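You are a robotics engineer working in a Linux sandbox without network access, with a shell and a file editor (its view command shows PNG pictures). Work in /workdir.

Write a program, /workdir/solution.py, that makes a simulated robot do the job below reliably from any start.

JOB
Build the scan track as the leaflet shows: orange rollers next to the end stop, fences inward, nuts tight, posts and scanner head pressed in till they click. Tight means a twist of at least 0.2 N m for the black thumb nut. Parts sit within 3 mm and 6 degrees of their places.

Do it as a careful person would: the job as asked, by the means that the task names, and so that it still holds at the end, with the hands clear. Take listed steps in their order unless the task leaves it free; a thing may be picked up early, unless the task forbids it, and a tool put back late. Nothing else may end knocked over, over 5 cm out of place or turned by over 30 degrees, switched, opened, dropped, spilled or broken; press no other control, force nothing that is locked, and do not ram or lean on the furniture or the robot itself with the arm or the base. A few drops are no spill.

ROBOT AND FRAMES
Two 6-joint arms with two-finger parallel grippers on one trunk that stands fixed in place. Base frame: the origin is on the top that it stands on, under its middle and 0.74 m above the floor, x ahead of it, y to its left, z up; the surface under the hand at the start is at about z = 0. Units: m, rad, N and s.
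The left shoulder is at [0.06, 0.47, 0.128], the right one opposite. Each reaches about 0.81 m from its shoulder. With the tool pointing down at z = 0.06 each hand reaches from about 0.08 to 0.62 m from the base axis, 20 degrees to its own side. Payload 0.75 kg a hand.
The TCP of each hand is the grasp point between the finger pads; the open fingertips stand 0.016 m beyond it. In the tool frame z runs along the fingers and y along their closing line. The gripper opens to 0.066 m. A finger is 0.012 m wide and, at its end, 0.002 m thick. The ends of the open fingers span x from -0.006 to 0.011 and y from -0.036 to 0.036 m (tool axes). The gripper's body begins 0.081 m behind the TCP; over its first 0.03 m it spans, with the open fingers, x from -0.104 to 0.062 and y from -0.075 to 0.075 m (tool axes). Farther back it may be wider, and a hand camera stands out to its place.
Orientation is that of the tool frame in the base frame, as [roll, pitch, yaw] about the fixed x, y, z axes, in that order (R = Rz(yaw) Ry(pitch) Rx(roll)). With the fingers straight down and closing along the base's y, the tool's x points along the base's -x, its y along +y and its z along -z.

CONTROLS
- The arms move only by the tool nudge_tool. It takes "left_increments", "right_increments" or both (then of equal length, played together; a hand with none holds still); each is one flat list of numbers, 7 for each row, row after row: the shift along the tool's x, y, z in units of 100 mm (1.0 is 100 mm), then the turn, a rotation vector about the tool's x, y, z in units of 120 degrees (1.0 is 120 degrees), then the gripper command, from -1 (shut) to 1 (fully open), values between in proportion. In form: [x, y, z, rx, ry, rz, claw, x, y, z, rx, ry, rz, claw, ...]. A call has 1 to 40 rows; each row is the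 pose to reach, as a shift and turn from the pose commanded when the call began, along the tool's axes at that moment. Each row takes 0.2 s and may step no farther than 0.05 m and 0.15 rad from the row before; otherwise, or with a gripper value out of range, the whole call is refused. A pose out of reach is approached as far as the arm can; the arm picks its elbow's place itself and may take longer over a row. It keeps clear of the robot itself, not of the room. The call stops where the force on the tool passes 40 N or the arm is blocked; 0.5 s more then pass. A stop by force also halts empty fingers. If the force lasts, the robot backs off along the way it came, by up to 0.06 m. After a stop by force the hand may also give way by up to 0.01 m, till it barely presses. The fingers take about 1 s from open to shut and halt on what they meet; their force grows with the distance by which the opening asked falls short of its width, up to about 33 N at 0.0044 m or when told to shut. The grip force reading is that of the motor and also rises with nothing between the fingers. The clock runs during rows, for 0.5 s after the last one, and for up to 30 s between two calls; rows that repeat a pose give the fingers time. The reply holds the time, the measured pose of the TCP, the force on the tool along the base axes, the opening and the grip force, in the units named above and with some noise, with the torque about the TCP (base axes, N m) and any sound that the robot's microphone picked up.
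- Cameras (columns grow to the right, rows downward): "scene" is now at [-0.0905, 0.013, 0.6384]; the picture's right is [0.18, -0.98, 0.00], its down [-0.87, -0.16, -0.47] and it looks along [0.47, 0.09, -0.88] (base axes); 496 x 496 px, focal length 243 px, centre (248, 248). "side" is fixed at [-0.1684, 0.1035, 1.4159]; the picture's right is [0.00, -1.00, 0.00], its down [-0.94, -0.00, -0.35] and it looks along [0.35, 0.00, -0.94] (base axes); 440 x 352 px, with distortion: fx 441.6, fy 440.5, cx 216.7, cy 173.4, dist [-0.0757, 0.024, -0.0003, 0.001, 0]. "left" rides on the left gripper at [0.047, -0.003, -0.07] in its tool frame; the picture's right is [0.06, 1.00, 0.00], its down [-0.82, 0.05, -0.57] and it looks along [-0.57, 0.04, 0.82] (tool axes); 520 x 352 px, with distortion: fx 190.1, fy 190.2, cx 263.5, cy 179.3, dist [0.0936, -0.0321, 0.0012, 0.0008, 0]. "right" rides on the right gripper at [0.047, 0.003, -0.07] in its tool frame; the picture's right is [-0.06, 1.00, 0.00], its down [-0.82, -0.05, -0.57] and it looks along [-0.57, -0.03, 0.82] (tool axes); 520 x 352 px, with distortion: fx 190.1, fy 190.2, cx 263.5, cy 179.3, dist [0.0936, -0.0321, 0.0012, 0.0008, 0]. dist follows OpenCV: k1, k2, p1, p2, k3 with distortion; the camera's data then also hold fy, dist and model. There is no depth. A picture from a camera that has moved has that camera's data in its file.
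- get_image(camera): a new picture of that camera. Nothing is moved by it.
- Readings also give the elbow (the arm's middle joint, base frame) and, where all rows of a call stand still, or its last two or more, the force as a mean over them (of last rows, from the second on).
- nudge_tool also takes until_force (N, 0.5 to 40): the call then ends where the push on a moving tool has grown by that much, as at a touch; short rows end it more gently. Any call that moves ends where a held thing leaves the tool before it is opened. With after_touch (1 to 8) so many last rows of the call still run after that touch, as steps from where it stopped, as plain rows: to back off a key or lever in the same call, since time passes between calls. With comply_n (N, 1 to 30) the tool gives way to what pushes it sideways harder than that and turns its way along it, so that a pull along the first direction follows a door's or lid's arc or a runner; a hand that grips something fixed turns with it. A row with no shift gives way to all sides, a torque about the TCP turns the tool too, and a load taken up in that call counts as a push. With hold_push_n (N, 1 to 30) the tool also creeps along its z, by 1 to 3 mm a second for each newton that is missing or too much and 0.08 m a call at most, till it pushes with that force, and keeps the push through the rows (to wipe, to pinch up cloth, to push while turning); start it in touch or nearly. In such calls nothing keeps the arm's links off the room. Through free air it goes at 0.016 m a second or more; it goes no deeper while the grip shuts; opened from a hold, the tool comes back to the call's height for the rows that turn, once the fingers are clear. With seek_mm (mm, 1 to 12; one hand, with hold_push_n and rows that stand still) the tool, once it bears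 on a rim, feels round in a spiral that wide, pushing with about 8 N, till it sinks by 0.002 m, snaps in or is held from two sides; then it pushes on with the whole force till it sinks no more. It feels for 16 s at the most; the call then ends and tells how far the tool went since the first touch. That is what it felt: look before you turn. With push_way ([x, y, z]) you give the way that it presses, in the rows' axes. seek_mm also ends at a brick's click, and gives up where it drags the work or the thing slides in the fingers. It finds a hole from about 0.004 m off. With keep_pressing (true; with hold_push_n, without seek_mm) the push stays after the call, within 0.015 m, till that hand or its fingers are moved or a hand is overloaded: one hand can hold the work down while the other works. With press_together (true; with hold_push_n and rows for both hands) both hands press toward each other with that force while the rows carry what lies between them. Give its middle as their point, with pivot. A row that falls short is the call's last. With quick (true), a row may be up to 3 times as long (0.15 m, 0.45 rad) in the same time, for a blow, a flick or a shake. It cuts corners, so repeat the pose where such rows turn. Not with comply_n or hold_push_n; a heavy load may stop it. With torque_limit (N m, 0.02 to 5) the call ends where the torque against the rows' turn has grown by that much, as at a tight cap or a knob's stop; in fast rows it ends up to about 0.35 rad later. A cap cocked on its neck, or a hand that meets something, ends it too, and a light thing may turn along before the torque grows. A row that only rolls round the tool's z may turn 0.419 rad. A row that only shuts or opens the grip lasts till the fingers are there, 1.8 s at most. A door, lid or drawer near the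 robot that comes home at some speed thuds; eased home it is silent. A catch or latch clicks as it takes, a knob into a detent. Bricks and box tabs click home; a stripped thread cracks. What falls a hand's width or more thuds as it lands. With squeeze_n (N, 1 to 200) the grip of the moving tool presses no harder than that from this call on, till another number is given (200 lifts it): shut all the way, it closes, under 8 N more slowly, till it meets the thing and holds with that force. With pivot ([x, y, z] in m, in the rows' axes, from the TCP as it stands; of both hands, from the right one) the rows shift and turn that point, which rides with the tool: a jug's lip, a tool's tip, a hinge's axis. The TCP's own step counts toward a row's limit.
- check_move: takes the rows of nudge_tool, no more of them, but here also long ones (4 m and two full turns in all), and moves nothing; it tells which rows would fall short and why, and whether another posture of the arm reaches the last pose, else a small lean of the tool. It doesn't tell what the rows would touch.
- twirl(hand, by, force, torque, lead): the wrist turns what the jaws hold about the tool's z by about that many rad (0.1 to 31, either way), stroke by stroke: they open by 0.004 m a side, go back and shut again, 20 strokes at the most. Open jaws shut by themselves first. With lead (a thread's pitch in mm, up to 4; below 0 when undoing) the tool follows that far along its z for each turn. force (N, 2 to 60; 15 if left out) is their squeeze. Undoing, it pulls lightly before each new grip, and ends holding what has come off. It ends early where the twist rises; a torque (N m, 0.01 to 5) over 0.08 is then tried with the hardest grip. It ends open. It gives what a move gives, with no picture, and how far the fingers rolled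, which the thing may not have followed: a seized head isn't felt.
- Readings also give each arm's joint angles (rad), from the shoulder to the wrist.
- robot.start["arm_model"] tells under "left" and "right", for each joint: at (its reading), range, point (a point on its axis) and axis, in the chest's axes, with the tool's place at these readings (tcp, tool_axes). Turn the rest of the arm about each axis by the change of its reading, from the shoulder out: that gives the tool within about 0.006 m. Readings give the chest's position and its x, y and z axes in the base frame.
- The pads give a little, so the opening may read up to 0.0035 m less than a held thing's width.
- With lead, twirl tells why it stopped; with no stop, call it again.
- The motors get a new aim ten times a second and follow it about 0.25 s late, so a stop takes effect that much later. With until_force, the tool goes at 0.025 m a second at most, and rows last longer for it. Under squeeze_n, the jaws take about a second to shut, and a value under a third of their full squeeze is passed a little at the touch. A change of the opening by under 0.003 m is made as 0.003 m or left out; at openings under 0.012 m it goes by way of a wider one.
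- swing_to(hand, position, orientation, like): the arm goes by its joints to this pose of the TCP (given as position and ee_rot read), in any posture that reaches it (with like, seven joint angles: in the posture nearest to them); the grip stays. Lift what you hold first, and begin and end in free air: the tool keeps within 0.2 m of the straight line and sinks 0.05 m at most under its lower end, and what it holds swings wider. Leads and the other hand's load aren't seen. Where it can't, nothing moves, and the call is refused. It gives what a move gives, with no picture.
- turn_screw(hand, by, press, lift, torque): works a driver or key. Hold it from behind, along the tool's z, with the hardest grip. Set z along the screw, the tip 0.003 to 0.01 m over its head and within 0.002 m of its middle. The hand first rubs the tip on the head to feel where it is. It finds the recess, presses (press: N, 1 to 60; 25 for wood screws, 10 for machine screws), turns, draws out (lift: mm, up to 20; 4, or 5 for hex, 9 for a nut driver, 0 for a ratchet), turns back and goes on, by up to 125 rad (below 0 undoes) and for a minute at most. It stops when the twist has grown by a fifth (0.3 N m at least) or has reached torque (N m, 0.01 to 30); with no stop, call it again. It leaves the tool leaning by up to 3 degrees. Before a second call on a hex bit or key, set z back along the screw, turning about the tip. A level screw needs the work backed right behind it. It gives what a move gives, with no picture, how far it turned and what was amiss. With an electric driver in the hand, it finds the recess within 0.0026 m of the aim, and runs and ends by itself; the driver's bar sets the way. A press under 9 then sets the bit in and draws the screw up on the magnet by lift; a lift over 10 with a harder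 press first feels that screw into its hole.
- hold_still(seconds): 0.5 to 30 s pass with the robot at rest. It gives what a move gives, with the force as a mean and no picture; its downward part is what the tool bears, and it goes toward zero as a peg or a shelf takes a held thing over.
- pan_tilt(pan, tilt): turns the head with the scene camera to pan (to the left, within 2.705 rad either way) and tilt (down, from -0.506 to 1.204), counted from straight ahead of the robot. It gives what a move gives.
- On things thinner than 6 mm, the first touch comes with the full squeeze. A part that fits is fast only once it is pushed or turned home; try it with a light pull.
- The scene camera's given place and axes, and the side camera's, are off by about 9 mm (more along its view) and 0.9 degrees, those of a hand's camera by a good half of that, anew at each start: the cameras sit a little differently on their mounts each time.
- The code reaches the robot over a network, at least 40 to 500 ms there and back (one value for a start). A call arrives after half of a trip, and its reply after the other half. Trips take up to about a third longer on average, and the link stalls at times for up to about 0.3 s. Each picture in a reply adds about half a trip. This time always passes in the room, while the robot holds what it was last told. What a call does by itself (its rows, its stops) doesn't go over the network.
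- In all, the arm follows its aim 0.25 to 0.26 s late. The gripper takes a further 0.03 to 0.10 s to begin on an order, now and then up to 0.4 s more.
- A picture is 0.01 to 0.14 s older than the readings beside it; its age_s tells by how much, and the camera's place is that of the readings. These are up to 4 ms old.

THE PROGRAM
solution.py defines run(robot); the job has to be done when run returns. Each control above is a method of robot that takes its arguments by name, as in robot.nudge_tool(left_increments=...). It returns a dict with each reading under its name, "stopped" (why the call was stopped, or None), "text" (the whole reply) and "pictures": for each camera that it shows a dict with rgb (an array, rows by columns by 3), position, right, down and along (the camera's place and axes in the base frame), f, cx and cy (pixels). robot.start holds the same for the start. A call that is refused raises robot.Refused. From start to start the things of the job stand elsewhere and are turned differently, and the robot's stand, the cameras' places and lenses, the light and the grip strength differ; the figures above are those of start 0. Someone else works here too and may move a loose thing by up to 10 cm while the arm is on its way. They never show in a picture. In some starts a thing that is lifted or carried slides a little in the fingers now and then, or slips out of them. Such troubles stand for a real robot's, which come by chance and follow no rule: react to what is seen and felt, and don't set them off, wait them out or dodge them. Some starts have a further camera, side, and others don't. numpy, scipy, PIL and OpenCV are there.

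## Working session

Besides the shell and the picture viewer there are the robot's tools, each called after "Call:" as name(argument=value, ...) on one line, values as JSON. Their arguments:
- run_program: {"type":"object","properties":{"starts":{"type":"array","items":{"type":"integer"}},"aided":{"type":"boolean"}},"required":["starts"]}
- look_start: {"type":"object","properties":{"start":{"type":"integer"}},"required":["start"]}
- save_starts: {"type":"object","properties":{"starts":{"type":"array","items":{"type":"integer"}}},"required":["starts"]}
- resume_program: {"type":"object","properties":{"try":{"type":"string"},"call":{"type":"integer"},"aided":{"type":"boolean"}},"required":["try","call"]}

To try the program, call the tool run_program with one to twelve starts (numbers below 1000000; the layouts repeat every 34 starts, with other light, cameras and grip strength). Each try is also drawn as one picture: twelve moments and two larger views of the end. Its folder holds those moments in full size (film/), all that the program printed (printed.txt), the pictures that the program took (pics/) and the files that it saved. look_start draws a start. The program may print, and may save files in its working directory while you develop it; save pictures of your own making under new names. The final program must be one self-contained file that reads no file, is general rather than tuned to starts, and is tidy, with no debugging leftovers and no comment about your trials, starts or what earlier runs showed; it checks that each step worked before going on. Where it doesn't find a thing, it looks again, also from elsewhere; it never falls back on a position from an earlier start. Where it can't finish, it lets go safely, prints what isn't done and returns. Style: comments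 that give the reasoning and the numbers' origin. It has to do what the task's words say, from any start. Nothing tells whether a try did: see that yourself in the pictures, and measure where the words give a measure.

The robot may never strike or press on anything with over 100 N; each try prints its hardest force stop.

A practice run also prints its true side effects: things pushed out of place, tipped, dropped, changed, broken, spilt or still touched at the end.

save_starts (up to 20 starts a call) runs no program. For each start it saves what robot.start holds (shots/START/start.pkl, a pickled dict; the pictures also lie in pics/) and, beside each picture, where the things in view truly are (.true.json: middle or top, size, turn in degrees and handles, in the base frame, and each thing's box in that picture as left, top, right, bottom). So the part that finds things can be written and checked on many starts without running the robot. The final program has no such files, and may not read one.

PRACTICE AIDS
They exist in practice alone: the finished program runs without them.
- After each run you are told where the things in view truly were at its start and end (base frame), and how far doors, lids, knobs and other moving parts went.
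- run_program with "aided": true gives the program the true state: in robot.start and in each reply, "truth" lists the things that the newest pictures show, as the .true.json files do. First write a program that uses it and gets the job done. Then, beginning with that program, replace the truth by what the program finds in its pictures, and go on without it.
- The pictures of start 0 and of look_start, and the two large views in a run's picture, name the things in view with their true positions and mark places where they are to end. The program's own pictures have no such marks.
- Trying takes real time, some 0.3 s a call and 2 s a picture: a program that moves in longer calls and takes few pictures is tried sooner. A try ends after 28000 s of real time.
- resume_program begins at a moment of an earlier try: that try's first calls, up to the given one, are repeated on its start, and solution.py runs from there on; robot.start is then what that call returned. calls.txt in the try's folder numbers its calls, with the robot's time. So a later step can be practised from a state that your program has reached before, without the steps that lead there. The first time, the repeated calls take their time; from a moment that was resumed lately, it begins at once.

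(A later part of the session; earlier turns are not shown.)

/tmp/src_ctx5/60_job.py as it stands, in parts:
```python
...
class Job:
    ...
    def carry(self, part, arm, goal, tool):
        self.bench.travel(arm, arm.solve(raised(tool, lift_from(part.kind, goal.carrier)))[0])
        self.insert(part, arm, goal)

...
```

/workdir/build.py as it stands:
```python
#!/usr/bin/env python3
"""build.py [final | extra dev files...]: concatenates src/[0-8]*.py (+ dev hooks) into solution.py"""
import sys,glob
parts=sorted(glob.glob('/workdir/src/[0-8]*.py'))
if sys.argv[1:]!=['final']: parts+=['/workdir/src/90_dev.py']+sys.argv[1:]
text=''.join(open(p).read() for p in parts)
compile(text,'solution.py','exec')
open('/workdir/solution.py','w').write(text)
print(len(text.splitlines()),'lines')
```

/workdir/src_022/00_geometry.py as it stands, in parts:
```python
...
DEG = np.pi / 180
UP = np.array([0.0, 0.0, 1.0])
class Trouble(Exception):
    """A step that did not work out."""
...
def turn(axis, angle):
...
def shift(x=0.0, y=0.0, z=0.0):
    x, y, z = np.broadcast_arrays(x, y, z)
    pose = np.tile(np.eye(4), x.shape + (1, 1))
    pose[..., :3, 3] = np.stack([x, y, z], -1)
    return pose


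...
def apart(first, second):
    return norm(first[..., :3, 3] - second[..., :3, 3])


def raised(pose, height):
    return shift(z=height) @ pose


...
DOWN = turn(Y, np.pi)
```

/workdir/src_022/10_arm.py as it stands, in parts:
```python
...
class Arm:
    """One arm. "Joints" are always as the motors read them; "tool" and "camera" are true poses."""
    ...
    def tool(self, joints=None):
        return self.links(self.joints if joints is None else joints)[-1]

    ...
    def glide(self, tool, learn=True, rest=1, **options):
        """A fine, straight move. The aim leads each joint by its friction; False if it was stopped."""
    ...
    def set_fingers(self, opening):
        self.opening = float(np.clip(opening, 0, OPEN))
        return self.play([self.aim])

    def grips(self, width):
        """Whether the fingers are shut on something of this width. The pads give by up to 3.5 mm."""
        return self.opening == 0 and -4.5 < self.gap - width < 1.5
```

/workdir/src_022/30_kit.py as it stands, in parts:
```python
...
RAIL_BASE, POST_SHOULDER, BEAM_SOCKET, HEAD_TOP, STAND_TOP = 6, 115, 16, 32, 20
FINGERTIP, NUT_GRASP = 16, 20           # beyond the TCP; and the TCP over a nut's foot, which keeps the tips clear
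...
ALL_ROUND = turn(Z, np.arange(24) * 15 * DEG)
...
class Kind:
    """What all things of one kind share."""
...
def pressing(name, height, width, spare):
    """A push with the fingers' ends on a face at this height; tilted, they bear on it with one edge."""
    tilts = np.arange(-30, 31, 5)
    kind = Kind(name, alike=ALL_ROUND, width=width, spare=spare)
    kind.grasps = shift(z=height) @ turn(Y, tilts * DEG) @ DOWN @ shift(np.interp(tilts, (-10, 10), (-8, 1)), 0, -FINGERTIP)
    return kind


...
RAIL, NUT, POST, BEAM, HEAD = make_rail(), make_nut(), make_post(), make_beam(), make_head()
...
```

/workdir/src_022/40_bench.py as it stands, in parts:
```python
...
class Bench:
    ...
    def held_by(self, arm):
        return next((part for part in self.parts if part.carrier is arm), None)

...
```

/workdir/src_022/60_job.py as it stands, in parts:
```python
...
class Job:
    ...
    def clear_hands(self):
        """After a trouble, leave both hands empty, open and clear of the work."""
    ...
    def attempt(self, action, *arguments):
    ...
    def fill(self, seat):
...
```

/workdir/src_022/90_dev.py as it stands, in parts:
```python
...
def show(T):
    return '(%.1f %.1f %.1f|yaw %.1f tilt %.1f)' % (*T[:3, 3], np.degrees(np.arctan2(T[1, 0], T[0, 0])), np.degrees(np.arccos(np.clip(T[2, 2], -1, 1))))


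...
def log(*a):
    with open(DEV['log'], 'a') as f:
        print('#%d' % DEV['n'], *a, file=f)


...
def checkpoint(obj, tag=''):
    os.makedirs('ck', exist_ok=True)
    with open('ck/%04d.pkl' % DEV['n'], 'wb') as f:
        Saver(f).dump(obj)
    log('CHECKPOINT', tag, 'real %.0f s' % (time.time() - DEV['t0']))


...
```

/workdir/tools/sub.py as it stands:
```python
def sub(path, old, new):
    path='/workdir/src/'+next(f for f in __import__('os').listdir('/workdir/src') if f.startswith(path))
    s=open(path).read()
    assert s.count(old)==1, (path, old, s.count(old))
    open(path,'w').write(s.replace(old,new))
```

```bash
cd /workdir && PYTHONPATH=tools:$PYTHONPATH python3 - <<'E'
from sub import sub
sub('30', '''def pressing(name, height, width, spare):
    """A push with the fingers' ends on a face at this height; tilted, they bear on it with one edge."""
    tilts = np.arange(-30, 31, 5)
    kind = Kind(name, alike=ALL_ROUND, width=width, spare=spare)
    kind.grasps = shift(z=height) @ turn(Y, tilts * DEG) @ DOWN @ shift(np.interp(tilts, (-10, 10), (-8, 1)), 0, -FINGERTIP)
    return kind
''', '''def pressing(name, height, edges, width, spare):
    """A push with the fingers' ends from this height. Tilted either way, they bear with one of these edges (tool x)."""
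    tilts = np.arange(-30, 31, 5)
    kind = Kind(name, alike=ALL_ROUND, width=width, spare=spare)
    kind.grasps = shift(z=height) @ turn(Y, tilts * DEG) @ DOWN @ shift(-np.interp(tilts, (-10, 10), edges), 0, -FINGERTIP)
    return kind
''')
sub('30', '''pressing("post", POST_SHOULDER + 2, width=9.6, spare=16)''', '''pressing("post", POST_SHOULDER + 5, (3, 0), width=9.6, spare=16)''')
sub('30', '''pressing("scanner head", HEAD_TOP + 2, width=0, spare=26)       # open''', '''pressing("scanner head", HEAD_TOP + 2, (8, -1), width=0, spare=26)      # open''')
sub('60', '''            arm.set_fingers(0)
        arm.glide(raised(start, -3), learn=False)
''', '''            arm.set_fingers(0)
            if not arm.grips(part.kind.pressed.width):
                raise Trouble(f"the fingers missed the {part.kind.name}'s pin")
        arm.glide(raised(start, -3), learn=False)
''')
sub('60', '''slid[Z] < -8 - part.kind.proud''', '''slid[Z] < -13''')
sub('40', '''        part.doubt, part.failures = deviations, []
''', '''        part.doubt = deviations
''')
E
cat > dev/e_drop.py <<'E'


def experiment(robot):
    """Forced slip-outs at random moments of the carry."""
    seed = int(os.path.basename(os.getcwd()).split('start')[1])
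    rng = np.random.default_rng(seed)
    counts = {'roller': 7, 'end stop': 1, 'rail': 2, 'nut': 5, 'post': 2, 'beam': 1, 'scanner head': 1}
    odds = {'roller': 1, 'end stop': .4, 'rail': .5, 'nut': 1, 'post': .7, 'beam': .5, 'scanner head': .5}
    due = {k: int(rng.integers(n)) for k, n in counts.items() if rng.uniform() < odds[k]}
    log('DUE', due)
    job = Job(robot)
    sweep = Arm.sweep

    def slipping(arm, path, pace):
        part = job.bench.held_by(arm)
        name = part and part.kind.name.replace('steel ', '').replace('orange ', '')
        if name in due:
            due[name] -= 1
            if due[name] < 0:
                del due[name]
                pts = np.array([arm.joints] + list(path))
                s = np.r_[0, np.cumsum(apart(arm.tool(pts[1:]), arm.tool(pts[:-1])) + 1e-3)]
                at = rng.uniform() * s[-1]
                sweep(arm, list(pts[1:][s[1:] < at]) + [np.array([np.interp(at, s, pts[:, j]) for j in range(6)])], pace)
                log('DROP', part.kind.name, show(part.pose), 'share %.2f' % (at / s[-1]))
                arm.set_fingers(part.kind.width + 6)
                arm.set_fingers(0)
                raise Trouble('dropped')
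        return sweep(arm, path, pace)

    Arm.sweep = slipping
    job.attempt(job.prepare)
    failed = []
    while job.seats:
        seat = job.seats[0]
        checkpoint(job, seat.kind.name)
        for arm in job.bench.arms:
            arm.clicks = 0
        for count in range(5):
            try:
                job.clear_hands()
                job.fill(seat)
                break
            except Trouble as trouble:
                log('TROUBLE', trouble)
                if 'was not found' in str(trouble) and count > 1:
                    count = 4
            if job.trying:
                part, arm, tools = job.trying
                part.failures += [(arm, tool) for tool in tools]
            job.trying = None
            if count == 4:
                log('GIVEN UP', seat.kind.name)
                failed.append(seat.kind.name)
                job.bench.lost = []
                break
        job.seats.pop(0)
        if failed and failed[-1] == 'rail':
            job.seats = [s for s in job.seats if s.kind is not NUT]
        if failed and failed[-1] in ('post', 'beam'):
            break
    job.attempt(job.stand_clear)
    print('failed', failed)
E
sed -i 's/^        log(.DUE., due)$//' dev/e_drop.py; python3 build.py dev/e_drop.py; K=pos python3 dev/t_plan.py 20 25 29 0
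```

```text
2217 lines
20 pos R0!L0/0 R5!L2/20 0s
25 pos R4!L0/0 L8(40,40)!L0/0 0s
29 pos R2!L0/0 R6!L0/0 0s
0 pos L12(45,45)!L0/0 R1!L0/0 10s
```

```bash
cd /workdir && ls && cat dev/e_drop.py && wc -l src/*.py && cat build.py
```

```text
build.py
dev
pics
runs
shots
solution.py
src
src_017
src_018
src_021
src_022
start0
tools
view


def experiment(robot):
    """Forced slip-outs at random moments of the carry."""
    seed = int(os.path.basename(os.getcwd()).split('start')[1])
    rng = np.random.default_rng(seed)
    counts = {'roller': 7, 'end stop': 1, 'rail': 2, 'nut': 5, 'post': 2, 'beam': 1, 'scanner head': 1}
    odds = {'roller': 1, 'end stop': .4, 'rail': .5, 'nut': 1, 'post': .7, 'beam': .5, 'scanner head': .5}
    due = {k: int(rng.integers(n)) for k, n in counts.items() if rng.uniform() < odds[k]}
    log('DUE', due)
    job = Job(robot)
    sweep = Arm.sweep

    def slipping(arm, path, pace):
        part = job.bench.held_by(arm)
        name = part and part.kind.name.replace('steel ', '').replace('orange ', '')
        if name in due:
            due[name] -= 1
            if due[name] < 0:
                del due[name]
                pts = np.array([arm.joints] + list(path))
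                s = np.r_[0, np.cumsum(apart(arm.tool(pts[1:]), arm.tool(pts[:-1])) + 1e-3)]
                at = rng.uniform() * s[-1]
                sweep(arm, list(pts[1:][s[1:] < at]) + [np.array([np.interp(at, s, pts[:, j]) for j in range(6)])], pace)
                log('DROP', part.kind.name, show(part.pose), 'share %.2f' % (at / s[-1]))
                arm.set_fingers(part.kind.width + 6)
                arm.set_fingers(0)
                raise Trouble('dropped')
        return sweep(arm, path, pace)

    Arm.sweep = slipping
    job.attempt(job.prepare)
    failed = []
    while job.seats:
        seat = job.seats[0]
        checkpoint(job, seat.kind.name)
        for arm in job.bench.arms:
            arm.clicks = 0
        for count in range(5):
            try:
                job.clear_hands()
                job.fill(seat)
                break
            except Trouble as trouble:
                log('TROUBLE', trouble)
                if 'was not found' in str(trouble) and count > 1:
                    count = 4
            if job.trying:
                part, arm, tools = job.trying
                part.failures += [(arm, tool) for tool in tools]
            job.trying = None
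            if count == 4:
                log('GIVEN UP', seat.kind.name)
                failed.append(seat.kind.name)
                job.bench.lost = []
                break
        job.seats.pop(0)
        if failed and failed[-1] == 'rail':
            job.seats = [s for s in job.seats if s.kind is not NUT]
        if failed and failed[-1] in ('post', 'beam'):
            break
    job.attempt(job.stand_clear)
    print('failed', failed)
   100 src/00_geometry.py
   240 src/10_arm.py
   371 src/20_vision.py
   289 src/30_kit.py
   246 src/40_bench.py
   158 src/45_plan.py
   214 src/50_survey.py
   406 src/60_job.py
   130 src/90_dev.py
  2154 total
#!/usr/bin/env python3
"""build.py [final | extra dev files...]: concatenates src/[0-8]*.py (+ dev hooks) into solution.py"""
import sys,glob
parts=sorted(glob.glob('/workdir/src/[0-8]*.py'))
if sys.argv[1:]!=['final']: parts+=['/workdir/src/90_dev.py']+sys.argv[1:]
text=''.join(open(p).read() for p in parts)
compile(text,'solution.py','exec')
open('/workdir/solution.py','w').write(text)
print(len(text.splitlines()),'lines')
```

```bash
cd /workdir && cat src/60_job.py
```

```text
# ----------------------------------------------------------------------------------- the job

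HARDEST_PUSH = 34.0     # N; a push fit takes up to 25, and a call stops at 40
TIGHT = 0.36            # N m: the 0.2 asked for, 0.08 that a free nut reads, and as much again to spare
NUT_TRAVEL, NUT_PITCH = 8.4, 1.25       # from where a nut rests on its stud down to the rail; per turn
# Where a blocked part is tried next: on a sunflower spiral. Its chamfers catch it from about 2 mm off.
PECKS = [(0, 0)] + [0.85 * np.sqrt(k) * np.array([np.cos(2.4 * k), np.sin(2.4 * k)]) for k in range(17)]


def sits(part, place):
    """A part that is caught on an edge stands 10 mm or more too high there; pictures tell heights to 2 mm."""
    kind = part.kind
    misses = apply(part.pose, kind.probes) - apply(place.pose @ kind.alike, kind.probes)
    misses = misses[norm(misses).max(1).argmin()]
    log('  misfit %.1f %.1f' % (norm(misses[:, :2]).max(), misses[:, Z].max()))
    return norm(misses[:, :2]).max() < 4.5 and misses[:, Z].max() < 5.5 + kind.proud


def height_left(part):
    """How far a part that stands in its seat still has to go down."""
    if part.kind is NUT:
        return max(NUT_TRAVEL - NUT_PITCH * part.rolled / (2 * np.pi), 0.5)
    return np.clip(part.pose[Z, 3] - part.seat.pose[Z, 3], 0, part.kind.proud + 1)


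class Job:
    def __init__(self, robot):
        self.bench = Bench(robot)
        self.seats = []         # those still to fill, in the leaflet's order
        self.trying = None      # the part, the arm and the tool poses of the move under way

    # Looking

    def see(self, picture, part, near, wide, starts, slides=()):
        """Measure a part near its known pose, or if need be more widely around some starts; False if it does not show."""
        kind, others = part.kind, self.bench.others(part)
        fit = measure(picture, kind, part.pose, near, others)
        if fit.support.min() < 0.4:
            # A wide search always finds some edges, so what it finds has to be clearly better.
            other = max((measure(picture, kind, pose, wide, others, slides) for pose in starts), key=lambda each: each.worth)
            if other.support.mean() > fit.support.mean() + 0.05 and other.score > kind.least_fit + 0.08:
                fit = other
        if fit.score < kind.least_fit:
            return False
        part.update(fit.pose)
        return True

    def see_carrier(self, picture, carrier):
        """Measuring what a part rests on, or is to, takes out what error the arm has in this posture."""
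        if not carrier or carrier.kind is TRAY:     # the tray's notched walls are only roughly modelled
            return
        self.see_carrier(picture, carrier.carrier)
        deviations = STEADY if carrier.kind is FRAME else carrier.doubt
        fit = measure(picture, carrier.kind, carrier.pose, doubt(carrier.pose, *deviations), self.bench.others(carrier))
        if fit.score > carrier.kind.least_fit:
            carrier.update(fit.pose)
        elif fit.points > 80 and fit.support.mean() < 0.26 and not carrier.carrier:
            self.bench.lose(carrier)
            raise Trouble(f"the {carrier.kind.name} is not where it was")

    def see_lying(self, arm, part):
        picture = self.bench.picture(arm.hand)
        self.see_carrier(picture, part.carrier)
        before = part.pose
        seen = self.see(picture, part, doubt(before, *part.doubt), doubt(before, *ASKEW), [before], part.kind.slides)
        if part.carrier and part.carrier.kind is TRAY:      # a roller tells best where the tray and the others are
            pose = part.pose
            part.carrier.update(shift(*(pose - before)[:2, 3]) @ part.carrier.pose)
            part.update(pose)
        if part.seat:       # then its carrier tells best where it is
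            part.update(part.seat.pose @ shift(z=height_left(part)))
        elif not seen:
            self.bench.lose(part)
            raise Trouble(f"the {part.kind.name} is not where it was")

    def see_held(self, arm, part, carrier):
        """Measure a part in the fingers, which fix it well only along their closing line: it may slide and swivel."""
        if not arm.grips(part.kind.width):
            raise Trouble(f"the {part.kind.name} has left the fingers")
        picture = self.bench.picture(arm.hand)
        self.see_carrier(picture, carrier)
        axes = np.kron(np.eye(2), part.local[:3, :3].T)
        axes[:3, 3:] = part.local[:3, :3].T @ np.cross(part.local[:3, 3], np.eye(3))
        deviations = np.array([(2, 0.8, 2, 1, 3, 0.8), (7, 1.5, 7, 2.5, 12, 2.5)]) * np.repeat([1, DEG], 3)
        near, wide = (axes @ np.diag(each ** 2) @ axes.T for each in deviations)
        slid, swivelled = raised(part.pose, [0, -12, -24]), arm.pose @ turn(Y, np.array([-30, -15, 15, 30]) * DEG) @ part.local
        return self.see(picture, part, near, wide, np.r_[slid, swivelled])

    # Picking and placing

    def reach_for(self, part, choose):
        """Bring the open fingers around a part by the move that choose() plans, looking at it twice on the way."""
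        for _ in range(4):
            move = choose()
            if not move:
                if not part.seat:       # look for it anew
                    part.out_of_reach.append(part.pose)
                    self.bench.lose(part)
                raise Trouble(f"no hand can reach the {part.kind.name} as needed")
            log('PLAN', part.kind.name, move.arm.hand, 'cost %.1f' % move.cost, 'final', move.goal in self.seats, show(part.pose @ move.pick), move.goal and show(move.goal.pose @ move.drop))
            arm, planned = move.arm, part.pose @ move.pick
            self.trying = part, move.arm, [planned] + ([move.goal.pose @ move.drop] if move.goal else [])
            arm.opening = OPEN
            self.bench.travel(arm, arm.solve(planned @ shift(z=-STAND_OFF))[0])
            self.see_lying(arm, part)
            change = step_between(planned, part.pose @ move.pick)
            if norm(change[:3]) > 12 or norm(change[3:]) > 6 * DEG:
                continue
            arm.settle(part.pose @ move.pick @ shift(z=-36), within=2.5, tries=2)
            self.see_lying(arm, part)
            if apart(planned, part.pose @ move.pick) > 15:
                arm.glide(arm.pose @ shift(z=-24))
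                continue
            arm.opening = move.opening
            for back in (24, 10, 0):
                miss = arm.settle(part.pose @ move.pick @ shift(z=-back), within=1.5, tries=2)
                if norm(miss) > 3.5:
                    miss = arm.settle(part.pose @ move.pick @ shift(z=-back), within=2.5, tries=3)
                log('  pick', back, miss, arm.force)
                if arm.stopped or norm(miss) > 7:
                    raise Trouble(f"the fingers do not get around the {part.kind.name}")
            return move
        raise Trouble(f"the {part.kind.name} does not stay put")

    def pick(self, part, move):
        arm, kind = move.arm, part.kind
        arm.set_fingers(0)
        log('  closed', '%.1f' % arm.gap, arm.reply[arm.hand + '_finger_force'], show6(step_between(part.pose @ move.pick, arm.pose)), arm.force)
        if not arm.grips(kind.width):
            raise Trouble(f"the fingers missed the {kind.name}")
        part.origin, part.handled = Part(kind, part.pose, part.carrier), True
        part.put(arm.pose @ invert(move.grasp), arm)
        if not arm.glide(raised(arm.pose, lift_from(kind, part.origin.carrier)), learn=False):
            raise Trouble(f"the {kind.name} could not be lifted: {arm.stopped}")
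        log('  lifted', '%.1f' % arm.gap, arm.force)

    def lower(self, part, arm, tool, touch):
        """Lower a part in steps short enough to press only lightly on what it meets; gives how it lies from its goal."""
        probes = apply(part.local, part.kind.probes)
        for height in [touch + 9] + list(np.arange(touch + 4, -12, -4.0)):
            if height > touch:
                arm.settle(raised(tool, height), probes, within=1.0, tries=1 if height > touch + 4 else 3)
            else:
                arm.glide(raised(tool, height), learn=False)
            if not arm.grips(part.kind.width):
                raise Trouble(f"the {part.kind.name} has left the fingers")
            miss = ((arm.pose - tool) @ part.local)[:3, 3]
            log('  down %.1f' % height, miss, arm.force)
            if arm.stopped or arm.force[Z] > CONTACT + 3 * (miss[Z] > 3) or (height <= touch and miss[Z] - height > 8):
                break
        return miss

    def insert(self, part, arm, goal):
        """Lower a held part into its goal, anew and a little aside while it is blocked. A nut only meets its stud."""
        kind, unseen = part.kind, 0
        touch = kind.first_touch if goal.carrier else 0
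        for offset in PECKS:
            unseen += not self.see_held(arm, part, goal.carrier)
            if unseen > 2:
                raise Trouble(f"the {kind.name} is not seen in the fingers")
            tools = goal.pose @ kind.alike @ invert(part.local)
            tool = shift(*offset) @ tools[norm(step_between(arm.pose, tools)[:, 3:]).argmin()]
            miss = self.lower(part, arm, tool, touch)
            if self.clicked(part) or (not goal.carrier and miss[Z] < 6):
                return
            if goal.carrier and kind is NUT:
                if norm(miss[:2]) < 2 and miss[Z] < touch + 3 and self.start_thread(part, arm):
                    return
            elif miss[Z] < (touch + kind.proud) / 2:
                self.see_held(arm, part, goal.carrier)
                # What is pressed in sticks already, and lifting it again would take its carrier along.
                if sits(part, goal) or (kind.pressed and part.pose[Z, 3] < goal.pose[Z, 3] + touch - 6):
                    return
            if not arm.glide(raised(arm.pose, max(touch + 12 - miss[Z], 5)), learn=False):
                raise Trouble(f"the {kind.name} could not be lifted again: {arm.stopped}")
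            arm.fix_aim()
        raise Trouble(f"the {kind.name} does not go into its place")

    def withdraw(self, arm):
        arm.retreat(arm.pose @ shift(z=-30))
        arm.opening = OPEN
        arm.retreat(arm.pose @ shift(z=30 - STAND_OFF))

    def deliver(self, part, move):
        """Carry a held part to the move's goal and leave it there."""
        arm, goal, kind = move.arm, move.goal, part.kind
        self.bench.travel(arm, arm.solve(raised(goal.pose @ move.drop, lift_from(kind, goal.carrier)))[0])
        self.insert(part, arm, goal)
        arm.relax()
        arm.set_fingers(kind.width + kind.spare)
        part.put(goal.pose, goal.carrier)
        part.doubt = JUST_SEEN
        if goal in self.seats:
            part.update(raised(goal.pose, NUT_TRAVEL if kind is NUT else kind.proud))
            part.seat = goal if kind is NUT or self.clicked(part) else None     # the pull or the click has shown it
        self.withdraw(arm)

    def fit(self, part, seat):
        """Bring a part to its seat, by way of another place if no one grasp will do."""
        for _ in range(3):
            move = self.reach_for(part, lambda: plan(self.bench, part, seat))
            self.pick(part, move)
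            self.deliver(part, move)
            if not part.seat:
                self.see_lying(move.arm, part)
                part.seat = seat if move.goal is seat and sits(part, seat) else None
            if part.seat:
                log('RESULT', part.kind.name, show6(step_between(seat.pose, part.pose)))
                return
        raise Trouble(f"the {part.kind.name} does not sit in its seat")

    # Fastening

    def start_thread(self, part, arm):
        """Give the nut its first turn; True if a light pull then shows that the stud holds it."""
        first = arm.joints[5]
        arm.press(4 - arm.force[Z])
        arm.roll(free_roll(self.bench.obstacles(), arm, arm.joints)[1], torque_limit=0.25)
        part.rolled, start = arm.joints[5] - first, arm.pose
        log('  first turn %.2f' % part.rolled, arm.force, '%.2f' % arm.twist)
        for height in (3, 6, 9):
            arm.glide(raised(start, height), learn=False)
            log('  pull', height, '%.1f' % (arm.pose[Z, 3] - start[Z, 3]), arm.force)
            if arm.pose[Z, 3] > start[Z, 3] + 3:
                arm.glide(raised(start, 10), learn=False)
                arm.roll(first)
                return False
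            if arm.force[Z] < -CONTACT - 1:
                break
        return True

    def screw_down(self, part, arm, hold):
        """Turn a nut in long strokes till the twist rises, then in small steps till it is tight."""
        first, last = free_roll(self.bench.obstacles(), arm, arm.joints)
        for _ in range(int(60 / (last - first)) + 4):
            arm.fix_aim()
            arm.roll(first)
            joints = arm.solve(part.seat.pose @ shift(z=height_left(part)) @ hold)[0]
            tool = arm.tool(np.r_[joints[:5], first])
            miss = arm.settle(tool, within=1.2, tries=3)
            if norm(miss) > 3.5 and not arm.stopped:
                miss = arm.settle(tool, within=2.5, tries=3)
            if norm(miss) > 5 or arm.stopped:
                raise Trouble("the hand does not come to rest around a nut")
            arm.set_fingers(NUT.width)
            arm.set_fingers(0)
            log('  regrip', miss, '%.1f' % arm.gap, arm.force)
            if not arm.grips(NUT.width):
                raise Trouble("the fingers missed a nut on its stud")
            # A stop takes effect a quarter of a second late, so near the rail the strokes slow down.
            # They then also leave the wrist room to tighten.
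            end, step = (last, 0.41) if height_left(part) > 2.2 else (last - 0.15 * (last - first), 0.15)
            free = arm.roll(end, step, torque_limit=0.2)
            part.rolled += arm.joints[5] - first
            log('  stroke %.1f' % part.rolled, free, '%.2f' % arm.twist, '%.1f' % arm.gap, arm.force)
            if not free:
                arm.relax()     # after a stop the arm hangs on the nut
                # Before it has come most of the way, a nut that will not turn is not on the rail.
                if self.tighten(arm, last) and height_left(part) < 0.4 * NUT_TRAVEL:
                    return
            arm.set_fingers(NUT.width + NUT.spare)
        raise Trouble("a nut does not come tight")

    def tighten(self, arm, last):
        """On the rail, a nut takes 1.15 N m more for each rad, so a step adds 0.06. False if the fingers slip first."""
        twists, start = [0] * 5, arm.pose
        while len(twists) < 25 and arm.aim[5] < last + 0.1 and arm.roll(arm.aim[5] + 0.05):
            twists.append(arm.twist)
            log('  tighten %.3f %.2f' % (arm.joints[5], arm.twist), '%.1f' % arm.gap, '%.1f' % apart(arm.pose, start))
            # The reading's noise is 0.025, so it takes two readings, or more of them a little lower.
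            if np.mean(twists[-2:]) > TIGHT or np.mean(twists[-5:]) > TIGHT - 0.04:
                return True
            if not arm.grips(NUT.width) or apart(arm.pose, start) > 4:
                break
        return False

    def press_home(self, part, arm):
        """Push a part that stands in its seat, harder and harder, until it clicks."""
        start = arm.pose
        if part.kind.pressed.width:
            arm.set_fingers(0)
            if not arm.grips(part.kind.pressed.width):
                raise Trouble(f"the fingers missed the {part.kind.name}'s pin")
        arm.glide(raised(start, -3), learn=False)
        for _ in range(20):
            slid = arm.pose[:3, 3] - start[:3, 3]
            log('  press', slid, arm.force, '%.1f' % arm.gap)
            slipped = norm(slid[:2]) > 6 or slid[Z] < -13
            if self.clicked(part) or arm.force[Z] > HARDEST_PUSH or slipped or not arm.press(4, -0.6 * slid[:2]):
                break

    def clicked(self, part):
        return bool(part.kind.pressed) and any(arm.clicks for arm in self.bench.arms)

    def fasten(self, part):
        move = self.reach_for(part, lambda: plan_fastening(self.bench, part))
        if part.kind is NUT:
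            self.screw_down(part, move.arm, move.pick)
        else:
            self.press_home(part, move.arm)
        move.arm.relax()
        move.arm.set_fingers(move.opening)
        self.withdraw(move.arm)
        if part.kind.pressed and not self.clicked(part):
            raise Trouble(f"the {part.kind.name} did not click")

    # The whole, and what to do when a step fails

    def set_down(self, part, arm):
        spoilt = []
        while len(spoilt) < 3 and arm.grips(part.kind.width):
            arm.retreat(raised(arm.pose, 20))
            move = plan_set_down(self.bench, part, arm, spoilt)
            if not move:
                break
            log('SET DOWN', part.kind.name, 'cost %.1f' % move.cost, show(move.goal.pose))
            try:
                return self.deliver(part, move)
            except Trouble as trouble:
                log('TROUBLE setting down', trouble)
                spoilt.append(move.goal)
                if part.carrier is not arm:
                    return

    def clear_hands(self):
        """After a trouble, leave both hands empty, open and clear of the work."""
        for arm in self.bench.arms:
            part = self.bench.held_by(arm)
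            if part:
                self.set_down(part, arm)
            if part and part.carrier is arm:
                # With no place to be had, it is lowered onto whatever lies below, and then looked for.
                while arm.grips(part.kind.width) and arm.force[Z] < CONTACT + 3 and arm.pose[Z, 3] > FINGERTIP + 4:
                    if not arm.glide(raised(arm.pose, -5), learn=False):
                        break
                self.bench.lose(part)
            if arm.opening < OPEN:
                arm.relax()
                arm.set_fingers(max(arm.opening, arm.gap + 12))
                self.withdraw(arm)

    def attempt(self, action, *arguments):
        for count in itertools.count(1):
            try:
                self.clear_hands()
                return action(*arguments)
            except Trouble as trouble:
                log('TROUBLE', trouble)
                if count == 7:
                    raise
                print(f"{trouble}; trying again")
            if self.trying:
                part, arm, tools = self.trying
                part.failures += [(arm, tool) for tool in tools]
            self.trying = None

    def fill(self, seat):
        search(self.bench)
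        parts = self.bench.of_kind(seat.kind)
        part = next((part for part in parts if part.seat is seat), None)
        if not part:
            loose = [part for part in parts if not part.seat]
            moves = [plan(self.bench, part, seat) for part in loose]
            part = loose[np.argmin([move.cost if move else np.inf for move in moves])]
            self.fit(part, seat)
        if part.kind is NUT or (part.kind.pressed and not self.clicked(part)):
            self.fasten(part)
        part.put(seat.pose, seat.carrier)
        self.trying = None

    def prepare(self):
        calibrate(self.bench)
        search(self.bench)
        for kind, base, poses in STEPS:
            carrier = self.bench.of_kind(base)[0]
            seats = [Part(kind, carrier.pose @ pose, carrier) for pose in poses]
            # The seats far from the parts come first, while the hand can still lean in over the near ones.
            self.seats += sorted(seats, key=lambda seat: -apart(seat.pose, self.bench.of_kind(kind)[0].pose))

    def build(self):
        while self.seats:
            checkpoint(self, self.seats[0].kind.name)
            for arm in self.bench.arms:
                arm.clicks = 0
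            self.attempt(self.fill, self.seats[0])
            self.seats.pop(0)

    def stand_clear(self):
        for arm in self.bench.arms:
            self.bench.park(arm)


def run(robot):
    job = Job(robot)
    try:
        job.attempt(job.prepare)
        job.build()
        print("the scan track is built")
    except Trouble as trouble:
        print(f"stopped: {trouble}. Not done:", ", ".join(seat.kind.name for seat in job.seats) or "all steps")
    try:
        job.attempt(job.stand_clear)
    except Trouble as trouble:
        print(f"the hands are not clear: {trouble}")
```

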